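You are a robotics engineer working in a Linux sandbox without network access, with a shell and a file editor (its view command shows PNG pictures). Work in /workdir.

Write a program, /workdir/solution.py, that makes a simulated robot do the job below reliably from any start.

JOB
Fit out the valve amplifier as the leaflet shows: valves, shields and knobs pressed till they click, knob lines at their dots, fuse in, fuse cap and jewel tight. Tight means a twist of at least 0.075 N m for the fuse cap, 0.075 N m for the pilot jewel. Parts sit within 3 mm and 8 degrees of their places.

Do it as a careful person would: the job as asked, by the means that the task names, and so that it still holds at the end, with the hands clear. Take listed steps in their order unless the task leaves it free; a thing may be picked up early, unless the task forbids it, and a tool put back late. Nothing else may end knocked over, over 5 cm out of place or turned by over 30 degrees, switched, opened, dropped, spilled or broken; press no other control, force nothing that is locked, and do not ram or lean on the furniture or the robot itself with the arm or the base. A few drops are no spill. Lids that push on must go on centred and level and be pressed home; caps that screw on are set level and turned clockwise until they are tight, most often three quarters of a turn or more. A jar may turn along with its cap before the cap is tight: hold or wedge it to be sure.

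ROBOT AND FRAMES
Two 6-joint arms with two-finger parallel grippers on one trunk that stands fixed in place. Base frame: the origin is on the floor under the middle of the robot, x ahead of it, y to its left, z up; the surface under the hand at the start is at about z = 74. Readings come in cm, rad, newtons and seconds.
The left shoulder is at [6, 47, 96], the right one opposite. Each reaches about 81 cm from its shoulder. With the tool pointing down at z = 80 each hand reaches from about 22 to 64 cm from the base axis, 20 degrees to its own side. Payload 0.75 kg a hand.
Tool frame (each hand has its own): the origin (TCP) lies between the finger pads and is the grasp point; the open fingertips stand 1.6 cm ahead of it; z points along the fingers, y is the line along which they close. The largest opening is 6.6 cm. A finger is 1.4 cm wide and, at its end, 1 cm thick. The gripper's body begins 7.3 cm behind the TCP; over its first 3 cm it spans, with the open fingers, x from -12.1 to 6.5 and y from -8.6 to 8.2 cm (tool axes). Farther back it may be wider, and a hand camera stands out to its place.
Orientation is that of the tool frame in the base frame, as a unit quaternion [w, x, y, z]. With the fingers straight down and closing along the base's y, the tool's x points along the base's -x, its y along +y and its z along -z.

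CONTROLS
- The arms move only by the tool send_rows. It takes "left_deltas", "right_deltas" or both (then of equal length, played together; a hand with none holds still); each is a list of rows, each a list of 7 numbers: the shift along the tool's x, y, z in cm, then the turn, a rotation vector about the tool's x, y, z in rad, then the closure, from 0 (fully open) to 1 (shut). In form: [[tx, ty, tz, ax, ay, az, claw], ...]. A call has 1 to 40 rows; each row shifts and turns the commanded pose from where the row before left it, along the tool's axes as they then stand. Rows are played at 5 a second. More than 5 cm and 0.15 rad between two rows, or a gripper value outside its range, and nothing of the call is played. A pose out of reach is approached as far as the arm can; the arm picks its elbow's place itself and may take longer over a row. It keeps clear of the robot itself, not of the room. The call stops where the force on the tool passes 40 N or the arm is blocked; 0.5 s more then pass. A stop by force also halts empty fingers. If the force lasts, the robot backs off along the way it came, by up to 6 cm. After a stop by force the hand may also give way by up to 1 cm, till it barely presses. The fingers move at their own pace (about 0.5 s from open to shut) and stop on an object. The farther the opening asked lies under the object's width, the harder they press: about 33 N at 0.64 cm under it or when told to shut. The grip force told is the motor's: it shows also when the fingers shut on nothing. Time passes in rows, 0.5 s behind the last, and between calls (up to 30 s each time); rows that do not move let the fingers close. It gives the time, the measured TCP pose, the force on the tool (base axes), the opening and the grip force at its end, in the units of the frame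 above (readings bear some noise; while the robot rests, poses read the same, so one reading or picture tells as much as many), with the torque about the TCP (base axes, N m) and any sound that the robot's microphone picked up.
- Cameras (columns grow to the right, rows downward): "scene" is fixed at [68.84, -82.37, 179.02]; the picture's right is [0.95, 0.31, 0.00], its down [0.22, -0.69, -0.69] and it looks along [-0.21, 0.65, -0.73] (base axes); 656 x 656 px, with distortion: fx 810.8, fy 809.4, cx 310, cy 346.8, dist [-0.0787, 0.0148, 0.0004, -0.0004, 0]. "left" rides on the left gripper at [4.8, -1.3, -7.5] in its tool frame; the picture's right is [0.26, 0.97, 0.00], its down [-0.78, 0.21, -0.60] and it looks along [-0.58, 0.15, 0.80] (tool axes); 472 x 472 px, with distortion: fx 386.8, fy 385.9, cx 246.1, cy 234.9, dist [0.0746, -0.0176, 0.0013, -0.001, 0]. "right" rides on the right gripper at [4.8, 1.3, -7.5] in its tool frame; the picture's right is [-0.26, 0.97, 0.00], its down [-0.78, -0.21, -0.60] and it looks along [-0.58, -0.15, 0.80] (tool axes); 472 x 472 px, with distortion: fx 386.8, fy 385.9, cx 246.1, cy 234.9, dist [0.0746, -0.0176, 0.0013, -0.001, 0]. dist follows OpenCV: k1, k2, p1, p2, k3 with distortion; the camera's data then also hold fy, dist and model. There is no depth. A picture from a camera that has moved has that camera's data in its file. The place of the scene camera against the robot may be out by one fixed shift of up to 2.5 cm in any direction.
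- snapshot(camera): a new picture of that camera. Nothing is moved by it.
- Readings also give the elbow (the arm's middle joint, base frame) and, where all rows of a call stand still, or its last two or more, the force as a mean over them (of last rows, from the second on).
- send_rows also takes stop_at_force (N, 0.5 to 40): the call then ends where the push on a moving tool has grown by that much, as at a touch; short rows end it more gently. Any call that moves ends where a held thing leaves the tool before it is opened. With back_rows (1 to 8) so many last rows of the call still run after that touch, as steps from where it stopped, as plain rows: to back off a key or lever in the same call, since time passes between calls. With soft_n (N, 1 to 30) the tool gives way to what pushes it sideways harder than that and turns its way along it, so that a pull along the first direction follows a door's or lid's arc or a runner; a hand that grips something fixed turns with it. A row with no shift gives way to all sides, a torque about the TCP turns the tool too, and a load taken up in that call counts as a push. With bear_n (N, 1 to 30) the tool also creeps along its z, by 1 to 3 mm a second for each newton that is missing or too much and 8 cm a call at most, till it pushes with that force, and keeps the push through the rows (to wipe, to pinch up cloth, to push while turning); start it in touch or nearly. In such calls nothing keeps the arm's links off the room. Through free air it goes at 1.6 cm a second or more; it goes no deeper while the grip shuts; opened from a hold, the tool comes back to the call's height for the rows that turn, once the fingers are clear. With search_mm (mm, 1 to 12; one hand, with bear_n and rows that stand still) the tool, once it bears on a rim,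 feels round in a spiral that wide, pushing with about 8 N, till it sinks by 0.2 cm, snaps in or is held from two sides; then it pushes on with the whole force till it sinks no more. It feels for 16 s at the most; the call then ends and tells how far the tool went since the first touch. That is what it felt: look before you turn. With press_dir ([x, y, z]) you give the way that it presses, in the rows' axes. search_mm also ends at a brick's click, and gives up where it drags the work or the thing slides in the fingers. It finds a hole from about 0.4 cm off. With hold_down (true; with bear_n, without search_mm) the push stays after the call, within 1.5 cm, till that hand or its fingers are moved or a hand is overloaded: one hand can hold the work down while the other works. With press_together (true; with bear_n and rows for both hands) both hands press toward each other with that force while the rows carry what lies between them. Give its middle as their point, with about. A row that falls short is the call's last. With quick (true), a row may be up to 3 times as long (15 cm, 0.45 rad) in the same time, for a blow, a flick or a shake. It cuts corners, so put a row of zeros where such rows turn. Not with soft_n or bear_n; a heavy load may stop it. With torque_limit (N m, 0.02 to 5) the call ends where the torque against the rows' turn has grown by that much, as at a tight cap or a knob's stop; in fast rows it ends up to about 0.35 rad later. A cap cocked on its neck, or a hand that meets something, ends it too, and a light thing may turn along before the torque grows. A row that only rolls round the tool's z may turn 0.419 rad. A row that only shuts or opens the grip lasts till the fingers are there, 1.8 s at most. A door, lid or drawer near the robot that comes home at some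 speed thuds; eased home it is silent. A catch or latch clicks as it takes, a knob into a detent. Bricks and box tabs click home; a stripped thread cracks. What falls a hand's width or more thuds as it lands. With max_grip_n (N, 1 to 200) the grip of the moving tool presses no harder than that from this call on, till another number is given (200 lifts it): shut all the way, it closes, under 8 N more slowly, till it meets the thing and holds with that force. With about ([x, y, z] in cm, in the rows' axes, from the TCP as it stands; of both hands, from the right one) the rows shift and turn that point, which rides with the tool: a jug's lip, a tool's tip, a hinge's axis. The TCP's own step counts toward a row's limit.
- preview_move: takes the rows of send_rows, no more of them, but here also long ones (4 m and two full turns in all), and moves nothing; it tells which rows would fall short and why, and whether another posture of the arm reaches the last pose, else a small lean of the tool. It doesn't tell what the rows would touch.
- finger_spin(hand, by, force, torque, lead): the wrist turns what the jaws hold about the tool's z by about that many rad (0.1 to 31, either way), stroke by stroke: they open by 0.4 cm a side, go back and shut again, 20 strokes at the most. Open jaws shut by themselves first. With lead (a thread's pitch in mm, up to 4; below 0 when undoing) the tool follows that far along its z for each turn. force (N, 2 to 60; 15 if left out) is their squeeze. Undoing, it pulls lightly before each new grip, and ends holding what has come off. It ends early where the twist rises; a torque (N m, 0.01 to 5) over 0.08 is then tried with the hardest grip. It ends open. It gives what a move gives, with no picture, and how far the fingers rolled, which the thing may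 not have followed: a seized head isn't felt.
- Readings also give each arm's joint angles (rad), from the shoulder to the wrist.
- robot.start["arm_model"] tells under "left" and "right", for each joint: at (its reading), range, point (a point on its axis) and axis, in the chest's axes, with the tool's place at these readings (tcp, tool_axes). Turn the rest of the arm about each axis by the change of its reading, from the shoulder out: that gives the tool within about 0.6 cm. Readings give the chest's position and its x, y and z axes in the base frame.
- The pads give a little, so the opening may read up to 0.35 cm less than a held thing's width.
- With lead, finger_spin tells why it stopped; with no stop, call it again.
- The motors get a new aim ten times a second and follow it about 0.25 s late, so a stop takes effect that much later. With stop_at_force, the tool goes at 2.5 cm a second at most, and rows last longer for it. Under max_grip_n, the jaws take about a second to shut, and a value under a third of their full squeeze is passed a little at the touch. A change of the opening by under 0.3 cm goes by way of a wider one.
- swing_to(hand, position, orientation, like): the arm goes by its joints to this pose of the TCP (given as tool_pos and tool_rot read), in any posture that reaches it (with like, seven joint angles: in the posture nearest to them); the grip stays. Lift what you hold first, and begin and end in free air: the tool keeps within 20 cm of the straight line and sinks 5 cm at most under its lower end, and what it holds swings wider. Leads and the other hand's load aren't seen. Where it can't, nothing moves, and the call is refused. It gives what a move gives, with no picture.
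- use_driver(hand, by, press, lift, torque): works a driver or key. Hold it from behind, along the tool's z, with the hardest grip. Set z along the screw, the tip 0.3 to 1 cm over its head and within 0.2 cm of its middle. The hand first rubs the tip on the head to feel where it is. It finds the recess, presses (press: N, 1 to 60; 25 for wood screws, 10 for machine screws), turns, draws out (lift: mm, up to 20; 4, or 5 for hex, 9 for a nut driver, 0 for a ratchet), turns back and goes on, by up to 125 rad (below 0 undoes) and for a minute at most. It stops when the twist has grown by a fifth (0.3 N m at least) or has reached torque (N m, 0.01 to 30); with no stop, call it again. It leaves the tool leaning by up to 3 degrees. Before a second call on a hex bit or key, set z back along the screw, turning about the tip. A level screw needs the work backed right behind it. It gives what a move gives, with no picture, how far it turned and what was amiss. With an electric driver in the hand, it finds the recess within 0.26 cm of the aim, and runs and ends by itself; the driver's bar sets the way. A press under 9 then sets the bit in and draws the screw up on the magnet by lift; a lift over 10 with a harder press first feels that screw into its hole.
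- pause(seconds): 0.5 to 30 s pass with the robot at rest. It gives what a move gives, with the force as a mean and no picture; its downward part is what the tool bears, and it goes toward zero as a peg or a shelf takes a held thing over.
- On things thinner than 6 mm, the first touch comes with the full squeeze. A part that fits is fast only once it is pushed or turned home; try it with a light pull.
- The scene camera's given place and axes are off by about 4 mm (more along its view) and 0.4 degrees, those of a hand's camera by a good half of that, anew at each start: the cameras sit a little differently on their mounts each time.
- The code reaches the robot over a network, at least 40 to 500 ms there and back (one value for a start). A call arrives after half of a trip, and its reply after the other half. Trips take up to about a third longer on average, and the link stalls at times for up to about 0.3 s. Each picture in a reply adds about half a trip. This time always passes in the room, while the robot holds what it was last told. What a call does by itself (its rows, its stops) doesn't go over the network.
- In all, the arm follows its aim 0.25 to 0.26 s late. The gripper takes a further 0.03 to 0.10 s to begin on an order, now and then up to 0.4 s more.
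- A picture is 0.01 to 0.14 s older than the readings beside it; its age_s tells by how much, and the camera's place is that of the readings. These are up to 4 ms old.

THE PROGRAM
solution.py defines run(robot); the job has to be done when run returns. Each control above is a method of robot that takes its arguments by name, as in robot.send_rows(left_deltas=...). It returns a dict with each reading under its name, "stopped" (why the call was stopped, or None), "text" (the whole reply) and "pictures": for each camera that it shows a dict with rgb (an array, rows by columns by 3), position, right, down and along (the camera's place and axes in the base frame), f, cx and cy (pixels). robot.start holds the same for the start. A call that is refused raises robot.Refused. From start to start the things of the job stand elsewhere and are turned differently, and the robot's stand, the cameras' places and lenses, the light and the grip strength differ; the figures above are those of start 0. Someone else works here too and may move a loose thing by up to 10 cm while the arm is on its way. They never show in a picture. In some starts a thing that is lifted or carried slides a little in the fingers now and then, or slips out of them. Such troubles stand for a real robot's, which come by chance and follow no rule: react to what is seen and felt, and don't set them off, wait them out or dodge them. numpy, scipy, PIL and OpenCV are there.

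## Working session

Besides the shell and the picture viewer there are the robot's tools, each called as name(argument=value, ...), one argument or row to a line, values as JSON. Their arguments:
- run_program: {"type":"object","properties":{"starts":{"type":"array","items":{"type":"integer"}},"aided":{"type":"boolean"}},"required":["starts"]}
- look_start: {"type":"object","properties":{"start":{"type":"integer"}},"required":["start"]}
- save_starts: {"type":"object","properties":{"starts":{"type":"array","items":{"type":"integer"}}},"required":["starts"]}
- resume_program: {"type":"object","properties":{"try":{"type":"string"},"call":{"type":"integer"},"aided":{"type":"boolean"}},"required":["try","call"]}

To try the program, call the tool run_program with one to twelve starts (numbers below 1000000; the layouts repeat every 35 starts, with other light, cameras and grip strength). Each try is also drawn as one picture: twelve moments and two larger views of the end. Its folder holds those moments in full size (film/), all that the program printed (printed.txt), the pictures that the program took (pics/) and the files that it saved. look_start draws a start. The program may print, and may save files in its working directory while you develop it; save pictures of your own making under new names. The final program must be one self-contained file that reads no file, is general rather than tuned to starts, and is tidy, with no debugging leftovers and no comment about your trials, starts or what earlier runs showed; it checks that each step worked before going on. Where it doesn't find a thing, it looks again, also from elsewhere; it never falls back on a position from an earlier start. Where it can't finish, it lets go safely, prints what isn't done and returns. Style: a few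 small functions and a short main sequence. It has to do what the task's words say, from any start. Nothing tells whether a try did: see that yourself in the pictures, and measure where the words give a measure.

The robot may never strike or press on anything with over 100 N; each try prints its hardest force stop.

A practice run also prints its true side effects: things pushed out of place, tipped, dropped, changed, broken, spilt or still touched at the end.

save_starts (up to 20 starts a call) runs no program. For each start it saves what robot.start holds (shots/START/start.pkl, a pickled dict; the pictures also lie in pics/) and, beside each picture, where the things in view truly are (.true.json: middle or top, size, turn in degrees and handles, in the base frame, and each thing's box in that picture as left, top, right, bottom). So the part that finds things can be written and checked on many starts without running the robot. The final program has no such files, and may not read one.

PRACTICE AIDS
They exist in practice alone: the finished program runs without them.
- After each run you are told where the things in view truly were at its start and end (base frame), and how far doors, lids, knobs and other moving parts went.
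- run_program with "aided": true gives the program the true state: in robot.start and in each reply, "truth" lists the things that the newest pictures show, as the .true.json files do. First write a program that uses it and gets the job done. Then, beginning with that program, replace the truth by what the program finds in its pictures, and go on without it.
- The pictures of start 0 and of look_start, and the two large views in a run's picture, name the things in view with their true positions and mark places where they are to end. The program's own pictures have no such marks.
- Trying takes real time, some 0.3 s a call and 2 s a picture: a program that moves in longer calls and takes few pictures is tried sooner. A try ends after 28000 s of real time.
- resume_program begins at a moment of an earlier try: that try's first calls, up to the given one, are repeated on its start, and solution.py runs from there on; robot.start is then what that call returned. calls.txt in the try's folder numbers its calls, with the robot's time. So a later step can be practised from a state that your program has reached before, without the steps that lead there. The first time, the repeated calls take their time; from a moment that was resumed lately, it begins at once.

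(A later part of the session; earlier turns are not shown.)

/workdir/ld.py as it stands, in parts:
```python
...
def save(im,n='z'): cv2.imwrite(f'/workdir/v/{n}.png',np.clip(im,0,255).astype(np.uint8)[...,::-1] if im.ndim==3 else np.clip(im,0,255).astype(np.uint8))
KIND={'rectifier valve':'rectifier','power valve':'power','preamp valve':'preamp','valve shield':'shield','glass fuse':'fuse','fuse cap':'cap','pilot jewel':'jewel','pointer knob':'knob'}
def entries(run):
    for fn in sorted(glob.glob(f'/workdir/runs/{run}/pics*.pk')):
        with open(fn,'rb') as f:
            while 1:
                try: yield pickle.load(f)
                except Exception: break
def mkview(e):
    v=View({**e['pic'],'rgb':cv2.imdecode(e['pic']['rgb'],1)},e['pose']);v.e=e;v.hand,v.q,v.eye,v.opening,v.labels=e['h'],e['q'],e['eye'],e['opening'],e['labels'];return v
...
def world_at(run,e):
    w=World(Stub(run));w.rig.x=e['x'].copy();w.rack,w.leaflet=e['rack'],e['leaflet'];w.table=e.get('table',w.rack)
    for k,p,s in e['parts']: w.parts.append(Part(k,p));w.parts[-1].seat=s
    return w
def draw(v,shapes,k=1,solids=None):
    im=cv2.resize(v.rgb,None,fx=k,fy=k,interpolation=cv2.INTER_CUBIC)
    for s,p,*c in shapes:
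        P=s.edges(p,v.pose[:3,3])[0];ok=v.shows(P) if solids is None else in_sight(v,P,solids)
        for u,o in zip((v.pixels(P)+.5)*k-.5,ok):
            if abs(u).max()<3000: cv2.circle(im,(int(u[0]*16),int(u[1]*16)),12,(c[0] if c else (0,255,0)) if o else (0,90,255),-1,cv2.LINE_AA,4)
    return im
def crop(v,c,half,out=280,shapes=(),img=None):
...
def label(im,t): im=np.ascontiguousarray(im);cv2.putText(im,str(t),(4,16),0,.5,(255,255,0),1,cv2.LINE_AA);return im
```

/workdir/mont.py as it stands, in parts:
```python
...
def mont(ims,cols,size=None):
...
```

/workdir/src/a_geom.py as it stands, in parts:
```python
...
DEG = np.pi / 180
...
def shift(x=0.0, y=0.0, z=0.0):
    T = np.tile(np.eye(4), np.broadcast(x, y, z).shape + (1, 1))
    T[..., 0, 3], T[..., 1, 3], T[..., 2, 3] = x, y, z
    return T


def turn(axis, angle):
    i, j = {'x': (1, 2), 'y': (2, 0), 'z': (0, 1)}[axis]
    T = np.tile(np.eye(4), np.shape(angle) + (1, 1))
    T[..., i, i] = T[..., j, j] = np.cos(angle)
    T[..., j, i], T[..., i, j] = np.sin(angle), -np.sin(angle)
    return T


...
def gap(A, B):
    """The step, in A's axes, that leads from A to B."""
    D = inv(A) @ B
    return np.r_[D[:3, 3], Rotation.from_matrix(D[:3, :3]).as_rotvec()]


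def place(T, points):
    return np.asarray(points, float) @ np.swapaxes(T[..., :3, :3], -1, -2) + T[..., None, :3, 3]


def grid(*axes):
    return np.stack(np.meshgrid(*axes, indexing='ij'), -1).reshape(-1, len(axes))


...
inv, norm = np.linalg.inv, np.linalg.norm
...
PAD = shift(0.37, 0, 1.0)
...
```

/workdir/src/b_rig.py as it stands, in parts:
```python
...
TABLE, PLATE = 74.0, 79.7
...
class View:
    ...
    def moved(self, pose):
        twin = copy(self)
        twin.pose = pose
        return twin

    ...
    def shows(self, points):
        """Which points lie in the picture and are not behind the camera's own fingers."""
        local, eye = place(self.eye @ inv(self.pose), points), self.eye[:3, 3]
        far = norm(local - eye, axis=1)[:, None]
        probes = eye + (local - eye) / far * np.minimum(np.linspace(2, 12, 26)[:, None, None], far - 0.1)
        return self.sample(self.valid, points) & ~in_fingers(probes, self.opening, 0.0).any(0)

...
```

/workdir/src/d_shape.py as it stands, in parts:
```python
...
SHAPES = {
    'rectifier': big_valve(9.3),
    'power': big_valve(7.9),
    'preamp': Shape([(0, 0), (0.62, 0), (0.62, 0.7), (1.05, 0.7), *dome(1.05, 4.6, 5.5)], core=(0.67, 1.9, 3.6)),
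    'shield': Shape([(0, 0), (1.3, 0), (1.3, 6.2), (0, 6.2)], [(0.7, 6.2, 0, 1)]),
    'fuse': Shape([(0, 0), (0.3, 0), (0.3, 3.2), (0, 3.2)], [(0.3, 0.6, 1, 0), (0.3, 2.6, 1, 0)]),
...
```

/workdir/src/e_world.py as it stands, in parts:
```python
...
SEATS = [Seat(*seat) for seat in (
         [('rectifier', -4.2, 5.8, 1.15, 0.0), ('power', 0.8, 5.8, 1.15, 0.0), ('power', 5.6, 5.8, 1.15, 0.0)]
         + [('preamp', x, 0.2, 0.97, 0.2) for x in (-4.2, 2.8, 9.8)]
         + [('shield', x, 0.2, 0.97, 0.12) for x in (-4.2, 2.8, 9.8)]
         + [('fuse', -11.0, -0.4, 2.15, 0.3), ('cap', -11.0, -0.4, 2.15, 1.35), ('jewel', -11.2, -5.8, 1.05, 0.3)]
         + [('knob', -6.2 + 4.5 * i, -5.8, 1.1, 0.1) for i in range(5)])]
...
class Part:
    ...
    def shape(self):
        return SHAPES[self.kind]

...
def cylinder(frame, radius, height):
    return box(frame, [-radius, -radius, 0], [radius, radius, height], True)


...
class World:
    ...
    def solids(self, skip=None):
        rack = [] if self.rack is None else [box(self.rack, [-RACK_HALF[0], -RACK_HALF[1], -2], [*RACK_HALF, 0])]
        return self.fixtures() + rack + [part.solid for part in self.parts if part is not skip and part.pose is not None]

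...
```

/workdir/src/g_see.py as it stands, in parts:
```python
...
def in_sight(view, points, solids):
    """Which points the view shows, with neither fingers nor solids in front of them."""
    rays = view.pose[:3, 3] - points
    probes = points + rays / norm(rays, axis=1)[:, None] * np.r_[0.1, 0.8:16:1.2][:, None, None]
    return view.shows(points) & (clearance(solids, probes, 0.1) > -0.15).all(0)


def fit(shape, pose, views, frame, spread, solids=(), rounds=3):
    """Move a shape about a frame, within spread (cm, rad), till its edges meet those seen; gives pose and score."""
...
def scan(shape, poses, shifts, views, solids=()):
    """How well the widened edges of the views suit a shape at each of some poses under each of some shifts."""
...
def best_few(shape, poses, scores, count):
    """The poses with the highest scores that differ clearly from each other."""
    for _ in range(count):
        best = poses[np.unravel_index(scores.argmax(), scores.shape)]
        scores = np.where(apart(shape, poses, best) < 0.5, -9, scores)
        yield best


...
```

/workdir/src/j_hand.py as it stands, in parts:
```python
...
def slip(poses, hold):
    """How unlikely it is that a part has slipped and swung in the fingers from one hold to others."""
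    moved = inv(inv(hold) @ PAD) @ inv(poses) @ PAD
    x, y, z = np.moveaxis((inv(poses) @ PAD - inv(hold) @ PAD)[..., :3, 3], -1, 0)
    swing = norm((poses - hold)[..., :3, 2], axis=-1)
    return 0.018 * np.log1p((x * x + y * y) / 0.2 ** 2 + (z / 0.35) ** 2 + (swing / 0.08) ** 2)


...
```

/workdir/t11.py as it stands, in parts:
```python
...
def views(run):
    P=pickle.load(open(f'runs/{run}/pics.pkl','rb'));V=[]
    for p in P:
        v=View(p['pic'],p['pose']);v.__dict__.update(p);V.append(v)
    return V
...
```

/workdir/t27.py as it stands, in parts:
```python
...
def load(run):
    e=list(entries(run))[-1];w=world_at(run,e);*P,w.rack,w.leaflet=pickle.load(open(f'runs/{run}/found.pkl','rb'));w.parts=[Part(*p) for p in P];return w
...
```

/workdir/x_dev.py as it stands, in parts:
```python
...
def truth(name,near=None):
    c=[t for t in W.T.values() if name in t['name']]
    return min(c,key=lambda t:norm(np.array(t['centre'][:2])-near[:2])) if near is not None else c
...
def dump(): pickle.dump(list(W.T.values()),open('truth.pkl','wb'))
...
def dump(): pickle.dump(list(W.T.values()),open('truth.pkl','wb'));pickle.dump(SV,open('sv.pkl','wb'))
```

```bash
cd /workdir; export OMP_NUM_THREADS=1; cat > t72.py <<'E'
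from ld import *
ims=[]
for run in ('048_start14','048_start1','048_start5'):
    E=[e for e in entries(run) if e['held'] and e['held'][0]=='fuse'][:4];h=E[0]['held'][1]
    for e in E:
        v=mkview(e).moved(e['eye']);ims.append(label(crop(v,(h@shift(z=1.4))[:3,3],2.6,300,[(SHAPES['fuse'],h)] if len(ims)%4!=0 else []),'%s %d'%(run[4:],e['n'])))
save(mont(ims,4))
E
python t72.py; cat mont.py
```

```text
import sys,cv2,numpy as np
def mont(ims,cols,size=None):
    if size: ims=[cv2.resize(i,size,interpolation=cv2.INTER_AREA if i.shape[1]>size[0] else cv2.INTER_CUBIC) for i in ims]
    h=max(i.shape[0] for i in ims);w=max(i.shape[1] for i in ims)
    rows=(len(ims)+cols-1)//cols
    o=np.zeros((rows*h,cols*w,3),np.uint8)
    for k,i in enumerate(ims):
        r,c=divmod(k,cols);o[r*h:r*h+i.shape[0],c*w:c*w+i.shape[1]]=i
    return o
```

View /workdir/v/z.png

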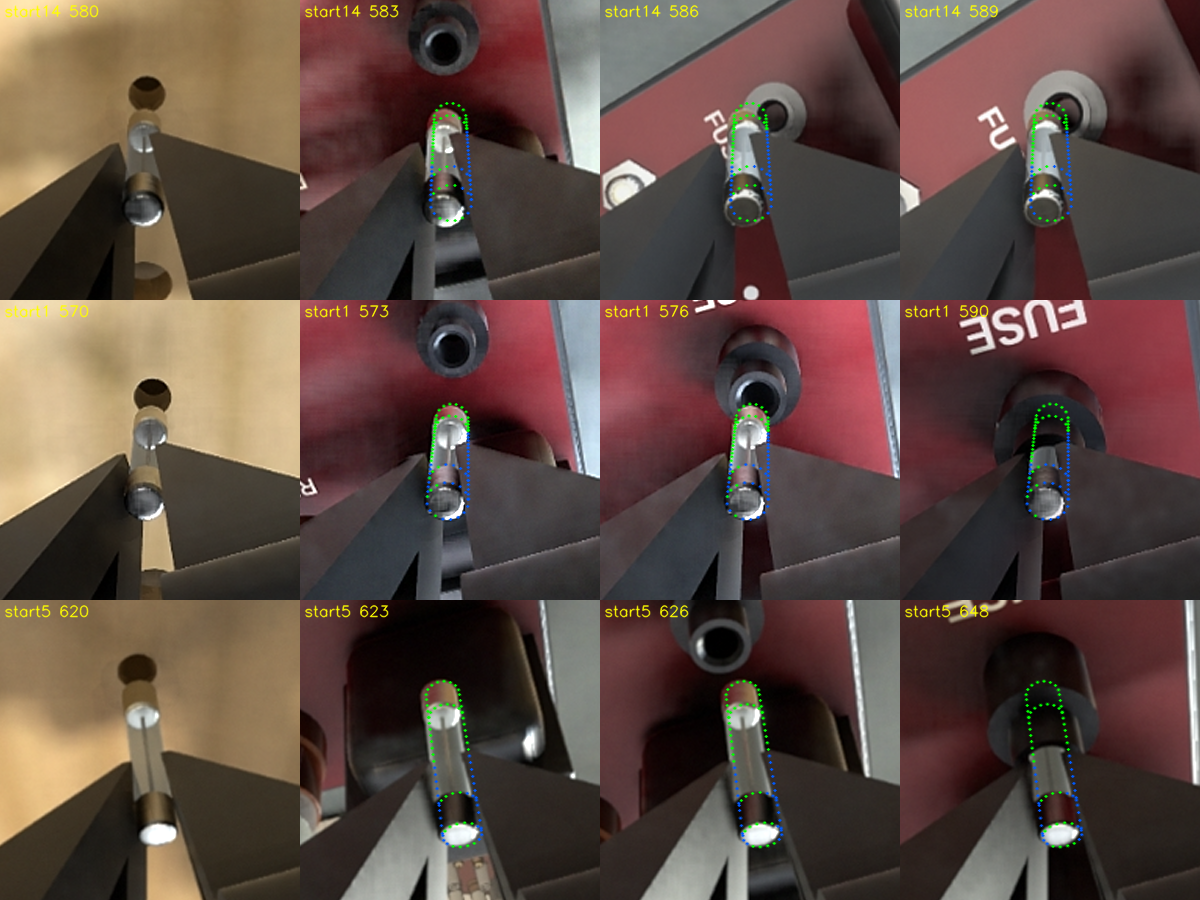

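```bash
cd /workdir; cat bm.py t60.py | cut -c1-260
```

```text
from ld import *
import re
NAME={v:k for k,v in KIND.items()}
def bench_items(what,kinds=None,pat='*'):
    for f in sorted(glob.glob(f'/tmp/b_{pat}.pk')):
        for e in pickle.load(open(f,'rb')):
            if e['what']!=what: continue
            w=world_at(e['run'],e);T=w.rig.tool(e['h'],e['q'])
            if what=='hold': kind=e['held'][0];part=None
            else:
                c=(T@shift(z=BACK)@PAD)[:3,3] if what=='sight' else e['pose'][:3,3]+18*e['pose'][:3,2]
                part=min((p for p in w.parts if p.pose is not None and (what=='sight')==(not p.seat)),key=lambda p:norm(p.middle-c));kind=part.kind
            if kinds and kind not in kinds: continue
            ch=[t for t in e['truth'] if 'chassis' in t['name']];ch=e['ch0']
            M=w.rig.chassis()@inv(shift(*ch['centre'])@turn('z',ch['yaw']*DEG))
            mid=(e['pose']@inv(e['eye'])@e['held'][1]@shift(z=SHAPES[kind].height/2))[:3,3] if what=='hold' else part.middle
            c=[(norm(place(M,[t['centre']])[0]-mid),k) for k,t in enumerate(e['truth']) if NAME[kind] in t['name']]
            t=e['truth'][min(c)[1]] if c and min(c)[0]<3 else None
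            yield e,w,T,kind,part,t,(place(M,[t['centre']])[0] if t else None)
def tile(ims,n=5):
    while len(ims)%n: ims.append(ims[0]*0)
    return np.vstack([np.hstack(ims[i:i+n]) for i in range(0,len(ims),n)])
from pv import *
# collect all sight / hold pictures into one compact benchmark
out=[]
for run in sorted(os.listdir('runs')):
    if not (run[:3] in sys.argv[1:] and os.path.exists(f'runs/{run}/pics.pk')): continue
    E=list(entries(run))
    tr=pickle.load(open(f'runs/{run}/truth.pkl','rb'))
    for i,t in picnos(run,r'\] (hold|sight|dot|line) '):
        if i>=len(E): continue
        e=dict(E[i]);e['log']=t;e['run']=run;e['i']=i;e['what']=t.split()[0];e['ch0']=[t for t in tr if 'chassis' in t['name']][0]
        if e['what']!='line': out.append(e)
    print(run,len(out))
    pickle.dump(out,open(f'/tmp/b_{run}.pk','wb'));out=[]
```

```bash
cd /workdir; export OMP_NUM_THREADS=1; cat > hb.py <<'E'
from ld import *
NAME={v:k for k,v in KIND.items()}
def collect(pat):
    for d in sorted(glob.glob(f'runs/{pat}_*')):
        run=d[5:];out=[];seq=[]
        if os.path.exists(f'/tmp/h_{run}.pk') or not os.path.exists(d+'/truth.pkl'): continue
        ch=[t for t in pickle.load(open(d+'/truth.pkl','rb')) if 'chassis' in t['name']][0]
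        for e in entries(run):
            ch=([t for t in e['truth'] if 'chassis' in t['name']]+[ch])[0]
            if e['held']:
                e['ch']=ch;e['run']=run
                if seq and (seq[0]['held'][0]!=e['held'][0] or seq[0]['h']!=e['h']): out.append(seq);seq=[]
                seq.append(e)
            elif seq: out.append(seq);seq=[]
        pickle.dump([s[:3] for s in out],open(f'/tmp/h_{run}.pk','wb'))
class FA:
    holding=True
def truth_of(e,kind,hold):
    x=e['x'];M=shift(*x[24:26],PLATE)@turn('z',x[26])@inv(shift(*e['ch']['centre'])@turn('z',e['ch']['yaw']*DEG))
    P=e['pose']@inv(e['eye'])@hold;mid=(P@shift(z=SHAPES[kind].height/2))[:3,3]
    c=[(norm(place(M,[t['centre']])[0]-mid),k) for k,t in enumerate(e['truth']) if NAME[kind] in t['name']]
    if not c or min(c)[0]>3: return None
    t=e['truth'][min(c)[1]];return (P[:3,:3].T@(mid-place(M,[t['centre']])[0]))*10,np.arccos(P[2,2].clip(-1,1))/DEG-t.get('tilt',0)
def bench(measure,kinds=None,pat='*',show=True):
    import collections;R=collections.defaultdict(list)
    for f in sorted(glob.glob(f'/tmp/h_{pat}.pk')):
        for seq in pickle.load(open(f,'rb')):
            kind=seq[0]['held'][0]
            if kinds and kind not in kinds: continue
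            a=FA();a.hand=seq[0]['h'];a.part=Part(kind,None);a.hold=seq[0]['held'][1];a.views=[];new=seq[0]['run']>='048'
            for k,e in enumerate(seq):
                if k==2 and not new: break
                a.views.append(mkview(e));a.rig=type('R',(),dict(eye=lambda s,h,e=e:e['eye']))()
                if k==0 and new: continue
                ch=measure(a);t=truth_of(e,kind,a.hold)
                if ch>.6 or k==len(seq)-1 or (k==1 and not new):
                    if t: R[kind].append([*t[0],t[1],ch,e['labels'],e['run'],e['n']])
                    break
    for k,r in R.items():
        A=np.array([x[:6] for x in r],float);L=A[A[:,5]>=2]
        print('%-9s n%d |tilt| 50/90 %.1f/%.1f >4: %d  xy50/90(L) %.1f/%.1f  z %.1f big changes %d'%(k,len(A),*np.percentile(abs(A[:,3]),[50,90]),(abs(A[:,3])>4).sum(),*np.percentile(np.hypot(L[:,0],L[:,1]) if len(L) else [0],[50,90]),np.percentile(abs(A[:,2]),90),(A[:,4]>.6).sum()),[(x[6][2:3]+x[6][9:],x[7],round(x[3])) for x in r if abs(x[3])>4][:8] if show else '')
    return R
def LOG(*a): pass
E
cat > t73.py <<'E'
from hb import *
import re
collect('036');collect('048')
src=''.join(l for l in open('src/j_hand.py') if '#DBG' not in l)
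for a,b in zip(sys.argv[1::2],sys.argv[2::2]): assert a in src;src=src.replace(a,b)
exec(src);bench(measure_hold)
E
python t73.py > /tmp/o1 2>&1; (python t73.py "[0.12, 0.03, 0.12, 0, 0.025, 0]" "[0.12, 0.1, 0.12, 0, 0.025, 0]" > /tmp/o2 2>&1 & python t73.py "[0.12, 0.03, 0.12, 0, 0.025, 0]" "[0.12, 0.1, 0.12, 0, 0.025, 0]" "*best_few(shape, poses, scores, 3)" "" > /tmp/o3 2>&1; wait); tail -n 9 /tmp/o1 /tmp/o2 /tmp/o3
```

```text
==> /tmp/o1 <==
rectifier n21 |tilt| 50/90 0.6/2.7 >4: 2  xy50/90(L) 1.0/1.5  z 2.7 big changes 2 [('614', 87, -8), ('814', 71, -12)]
power     n41 |tilt| 50/90 0.5/2.8 >4: 4  xy50/90(L) 0.8/1.5  z 2.5 big changes 2 [('620', 96, -5), ('64', 346, 7), ('814', 225, 5), ('85', 248, -4)]
preamp    n35 |tilt| 50/90 0.5/1.6 >4: 3  xy50/90(L) 0.9/1.6  z 2.1 big changes 3 [('614', 261, 12), ('614', 291, 9), ('616', 314, 4)]
shield    n45 |tilt| 50/90 0.7/1.7 >4: 3  xy50/90(L) 1.9/4.1  z 2.5 big changes 1 [('620', 526, -22), ('628', 604, -20), ('628', 813, 8)]
fuse      n10 |tilt| 50/90 0.7/6.4 >4: 2  xy50/90(L) 1.8/3.9  z 4.9 big changes 1 [('628', 1275, 5), ('814', 583, 22)]
knob      n34 |tilt| 50/90 2.3/3.7 >4: 2  xy50/90(L) 0.7/1.4  z 2.2 big changes 8 [('611', 1054, 4), ('614', 1299, -6)]

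==> /tmp/o2 <==
rectifier n21 |tilt| 50/90 0.9/2.8 >4: 2  xy50/90(L) 0.8/1.1  z 2.5 big changes 2 [('614', 87, -10), ('814', 71, -12)]
power     n41 |tilt| 50/90 0.5/3.4 >4: 3  xy50/90(L) 0.8/1.5  z 2.5 big changes 2 [('620', 96, -5), ('64', 346, 8), ('85', 248, -5)]
preamp    n35 |tilt| 50/90 0.5/1.6 >4: 0  xy50/90(L) 0.7/1.1  z 1.7 big changes 1 []
shield    n45 |tilt| 50/90 0.7/2.1 >4: 4  xy50/90(L) 1.2/4.1  z 1.5 big changes 1 [('620', 526, -22), ('628', 604, -20), ('628', 813, 8), ('65', 476, 5)]
fuse      n10 |tilt| 50/90 0.5/1.3 >4: 0  xy50/90(L) 1.3/4.9  z 2.3 big changes 1 []
knob      n34 |tilt| 50/90 1.9/3.7 >4: 1  xy50/90(L) 0.8/1.3  z 2.4 big changes 8 [('611', 1054, 4)]

==> /tmp/o3 <==
rectifier n21 |tilt| 50/90 1.0/3.2 >4: 1  xy50/90(L) 0.8/1.1  z 2.5 big changes 0 [('614', 87, 5)]
power     n41 |tilt| 50/90 0.5/1.7 >4: 0  xy50/90(L) 0.8/1.5  z 2.4 big changes 0 []
preamp    n35 |tilt| 50/90 0.5/1.1 >4: 0  xy50/90(L) 0.7/1.0  z 1.7 big changes 0 []
shield    n45 |tilt| 50/90 0.6/1.9 >4: 3  xy50/90(L) 1.7/2.2  z 2.5 big changes 0 [('620', 526, -22), ('628', 604, -18), ('628', 835, -15)]
fuse      n10 |tilt| 50/90 0.5/0.9 >4: 0  xy50/90(L) 1.3/2.5  z 1.2 big changes 0 []
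knob      n34 |tilt| 50/90 1.7/3.7 >4: 1  xy50/90(L) 0.8/1.3  z 2.3 big changes 7 [('611', 1054, -7)]
```

```bash
cd /workdir; export OMP_NUM_THREADS=1; sed -i 's/\[0.12, 0.03, 0.12, 0, 0.025, 0\]/[0.12, 0.1, 0.12, 0, 0.025, 0]/' src/j_hand.py; (python t73.py "f[1] - slip(f[0], before)" "f[1] - 2*slip(f[0], before)-0.04*(f is not found[0])" > /tmp/o2 2>&1 & python t73.py "f[1] - slip(f[0], before)" "f[1] - slip(f[0], before)-0.06*(f is not found[0])" "0, 0.025, 0]" "0, 0.015, 0]" > /tmp/o3 2>&1; wait); tail -n 9 /tmp/o2 /tmp/o3
cat > t74.py <<'E'
from hb import *
ims=[]
for run,n in (('036_start20',526),('036_start28',604),('036_start28',835),('036_start14',87),('048_start14',71)):
    for seq in pickle.load(open(f'/tmp/h_{run}.pk','rb')):
        if any(e['n']==n for e in seq):
            kind,h=seq[0]['held'];e=[e for e in seq if e['n']==n][0];v=mkview(e).moved(e['eye']);ims.append(label(cv2.resize(draw(v,[(SHAPES[kind],h)],1),(300,300),interpolation=cv2.INTER_AREA),'%s %d'%(run,n)));print(run,n,truth_of(e,kind,h))
save(mont(ims,5))
E
python t74.py
```

```text
==> /tmp/o2 <==
rectifier n21 |tilt| 50/90 1.0/3.2 >4: 1  xy50/90(L) 0.8/1.1  z 2.5 big changes 0 [('614', 87, 5)]
power     n41 |tilt| 50/90 0.5/1.8 >4: 0  xy50/90(L) 0.8/1.5  z 2.5 big changes 0 []
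preamp    n35 |tilt| 50/90 0.5/1.2 >4: 0  xy50/90(L) 0.7/1.0  z 1.7 big changes 0 []
shield    n45 |tilt| 50/90 0.7/1.9 >4: 3  xy50/90(L) 1.7/2.2  z 1.8 big changes 0 [('620', 526, -22), ('628', 604, -18), ('628', 835, -15)]
fuse      n10 |tilt| 50/90 0.5/0.9 >4: 0  xy50/90(L) 1.3/2.5  z 1.2 big changes 0 []
knob      n34 |tilt| 50/90 1.7/3.6 >4: 1  xy50/90(L) 0.8/1.3  z 2.3 big changes 7 [('611', 1054, -7)]

==> /tmp/o3 <==
rectifier n21 |tilt| 50/90 0.9/3.4 >4: 2  xy50/90(L) 0.6/1.0  z 2.7 big changes 1 [('614', 87, -10), ('814', 73, 5)]
power     n41 |tilt| 50/90 0.5/1.5 >4: 1  xy50/90(L) 0.8/1.4  z 2.6 big changes 0 [('65', 117, -4)]
preamp    n35 |tilt| 50/90 0.5/1.1 >4: 0  xy50/90(L) 0.6/1.1  z 1.7 big changes 0 []
shield    n45 |tilt| 50/90 0.5/1.8 >4: 3  xy50/90(L) 1.1/2.1  z 2.6 big changes 0 [('620', 526, -22), ('628', 604, -19), ('628', 835, -15)]
fuse      n10 |tilt| 50/90 0.3/1.1 >4: 0  xy50/90(L) 1.3/6.0  z 2.5 big changes 1 []
knob      n34 |tilt| 50/90 1.3/3.5 >4: 1  xy50/90(L) 0.8/1.2  z 2.2 big changes 7 [('611', 1054, -7)]
036_start20 526 (array([-5.2 , -4.69, -4.52]), np.float64(-21.23954558685431))
036_start28 604 (array([-1.69, -2.72, -4.89]), np.float64(-22.588208004320055))
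036_start28 835 (array([ 0.56,  2.8 , -5.9 ]), np.float64(-13.64580088861058))
036_start14 87 (array([-0.39,  2.83, -1.98]), np.float64(6.392036153519342))
048_start14 71 (array([ 0.35,  3.43, -4.  ]), np.float64(7.2537307949906165))
```

View /workdir/v/z.png

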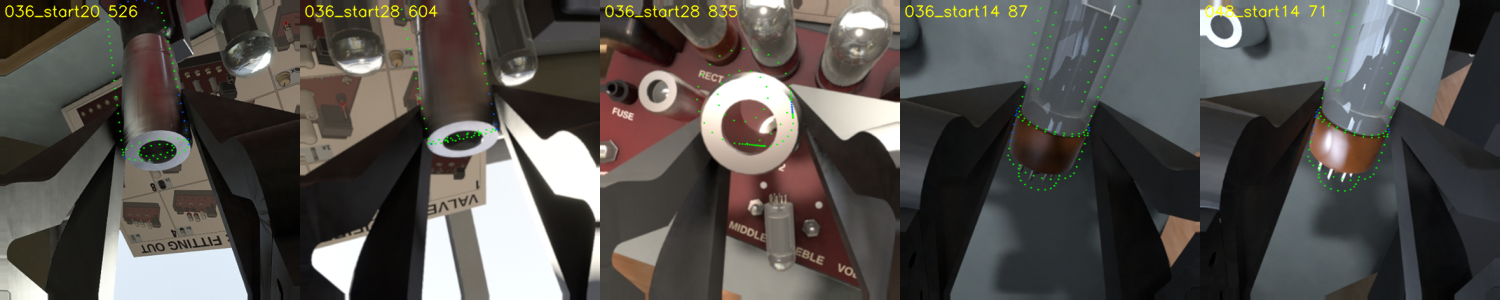

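```bash
cd /workdir; export OMP_NUM_THREADS=1; cat > t75.py <<'E'
from hb import *
ims=[]
for run,n in (('036_start20',526),('036_start28',604),('036_start28',835),('048_start14',71)):
    for seq in pickle.load(open(f'/tmp/h_{run}.pk','rb')):
        if any(e['n']==n for e in seq):
            kind,before=seq[0]['held'];print(run,[(e['n'],round(truth_of(e,kind,before)[1])) for e in seq if truth_of(e,kind,before)]);e=[e for e in seq if e['n']==n][0];views=[mkview(e).moved(e['eye'])];shape=SHAPES[kind]
            swung = PAD @ turn('y', np.arange(-1.0, 1.01, min(0.1, 0.3 / shape.height))) @ inv(PAD) @ before
            shifts = grid(np.arange(-16, 17) * 0.1, [0], np.arange(-16, 17) * 0.1)
            poses = shift(*shifts.T) @ swung[:, None]
            x, y, z = np.moveaxis((inv(poses) @ PAD)[..., :3, 3], -1, 0)
            scores = scan(shape, swung, shifts, views) - slip(poses, before)
            scores[(np.hypot(x, y) > 1.2) | (z < -0.5) | (z > shape.height + 0.7)] = -9
            F=[fit(shape, pose, views, PAD, [0.12, 0.1, 0.12, 0, 0.025, 0]) for pose in (before, *best_few(shape, poses, scores, 3))]
            for p,s in F: t=truth_of(e,kind,p);print('  %.2f slip %.2f'%(s,slip(p,before)),(gap(PAD,p@inv(before)@PAD)*[10,10,10,57,57,57])[[0,1,2,4]].round(),t[0].round(),round(t[1]))
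            p=max(F[1:],key=lambda f:f[1])[0];ims.append(cv2.resize(draw(views[0],[(shape,p)],1),(350,350),interpolation=cv2.INTER_AREA))
save(mont(ims,4))
E
python t75.py
```

```text
036_start20 [(505, -1), (526, -21)]
  0.15 slip 0.01 [ 1.  2.  1. -1.] [-5. -3. -6.] -20
  0.36 slip 0.05 [ -3.   1.  -0. -19.] [ 1. -0. -1.] -2
  0.28 slip 0.06 [ -5.   0.   2. -16.] [ 3.  0. -3.] -5
  0.23 slip 0.06 [ -2.  -1.   5. -22.] [ 2. -1. -6.] 1
036_start28 [(583, 0), (604, -23), (681, -26)]
  0.17 slip 0.01 [ 2.  1.  1. -1.] [-3. -2. -7.] -23
  0.39 slip 0.06 [ -3.   0.  -2. -26.] [ 4.  4. -2.] 1
  0.15 slip 0.03 [-6.  1. -4. -0.] [-2. -2.  3.] -23
  0.38 slip 0.06 [ -3.   0.  -1. -26.] [ 5.  4. -3.] 1
036_start28 [(813, 0), (835, -14), (855, -15)]
  0.12 slip 0.02 [-3.  0. -2. -0.] [-2.  0. -6.] -14
  0.35 slip 0.04 [-1.  0. -4. 11.] [-2.  0. -4.] -2
  0.37 slip 0.04 [-3.  0. -5.  6.] [-3. -1. -4.] -8
  0.08 slip 0.02 [ 1.  1. -2.  5.] [ 1.  2. -4.] -8
048_start14 [(68, 9), (71, 7), (73, 7)]
  0.11 slip 0.02 [ 1.  3. -1.  1.] [-2.  2. -3.] 6
  0.18 slip 0.06 [ 6.  0. -5. 17.] [-7.  8.  4.] -10
  0.20 slip 0.05 [ 2. -0. -2. 18.] [-4.  6.  0.] -11
  0.17 slip 0.04 [-1.  1.  5.  7.] [ 3.  1. -4.] 1
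```

View /workdir/v/z.png

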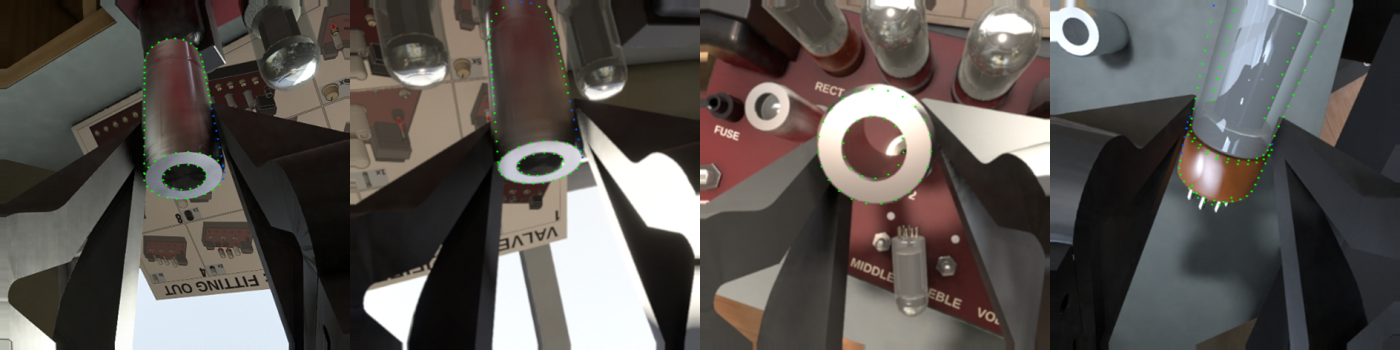

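```bash
cd /workdir; export OMP_NUM_THREADS=1; cat > t76.py <<'E'
from hb import *
seat=SEATS[9];R={0:[],1:[]}
for run in sorted(os.listdir('runs')):
    if run[:3] not in('036','048'): continue
    for e in entries(run):
        if e['labels']<3 or e['rack'] is None: continue
        x=e['x'];P=shift(*x[24:26],PLATE)@turn('z',x[26])@shift(seat.x,seat.y,seat.foot);top=(P@shift(z=2.6))[:3,3];d=norm(e['pose'][:3,3]-top)
        kinds=[p[0] for p in e['parts'] if p[2]]
        if d>27 or 'cap' in kinds or (e['held'] and e['held'][0]=='fuse'): continue
        f=[t for t in e['truth'] if 'glass' in t['name']];inn=int('fuse' in kinds)
        if inn and f and abs(f[0]['centre'][2]-81.6)>.4: inn=0
        if not inn and len(R[0])>60 and np.random.rand()<.6: continue
        v=mkview(e)
        if not v.shows(top[None])[0]: continue
        w=world_at(run,e);w.parts=[p for p in w.parts if p.kind!='fuse'];s=w.solids()+([cylinder(e['pose']@inv(e['eye'])@e['held'][1],SHAPES[e['held'][0]].radius,SHAPES[e['held'][0]].height)] if e['held'] else [])
        if not in_sight(v,top[None],s)[0]: continue
        p,sc=fit(SHAPES['fuse'],P,[v],P,[.06,.06,.08,0,0,0],s);R[inn].append((round(sc,2),round(d),round(np.arccos((e['pose'][2,3]-top[2])/d)/DEG)))
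for k in R: print(k,len(R[k]),sorted(R[k])[-25:] if k==0 else sorted(R[k]),np.median([r[0] for r in R[k]]))
E
python t76.py
```

```text
0 26 [(0.08, 24, 50), (0.08, 27, 57), (0.1, 22, 39), (0.1, 24, 55), (0.11, 25, 56), (0.13, 21, 25), (0.13, 23, 35), (0.13, 26, 56), (0.14, 21, 23), (0.14, 23, 35), (0.14, 25, 56), (0.14, 26, 56), (0.15, 21, 33), (0.15, 23, 35), (0.15, 23, 35), (0.16, 25, 41), (0.18, 24, 44), (0.18, 25, 42), (0.18, 27, 64), (0.2, 18, 27), (0.2, 18, 28), (0.2, 23, 36), (0.24, 22, 22), (0.26, 19, 10), (0.36, 19, 10)] 0.14500000000000002
1 9 [(0.08, 20, 17), (0.09, 15, 41), (0.11, 15, 42), (0.11, 26, 43), (0.12, 23, 46), (0.13, 20, 46), (0.13, 23, 33), (0.14, 20, 21), (0.2, 24, 52)] 0.12
```

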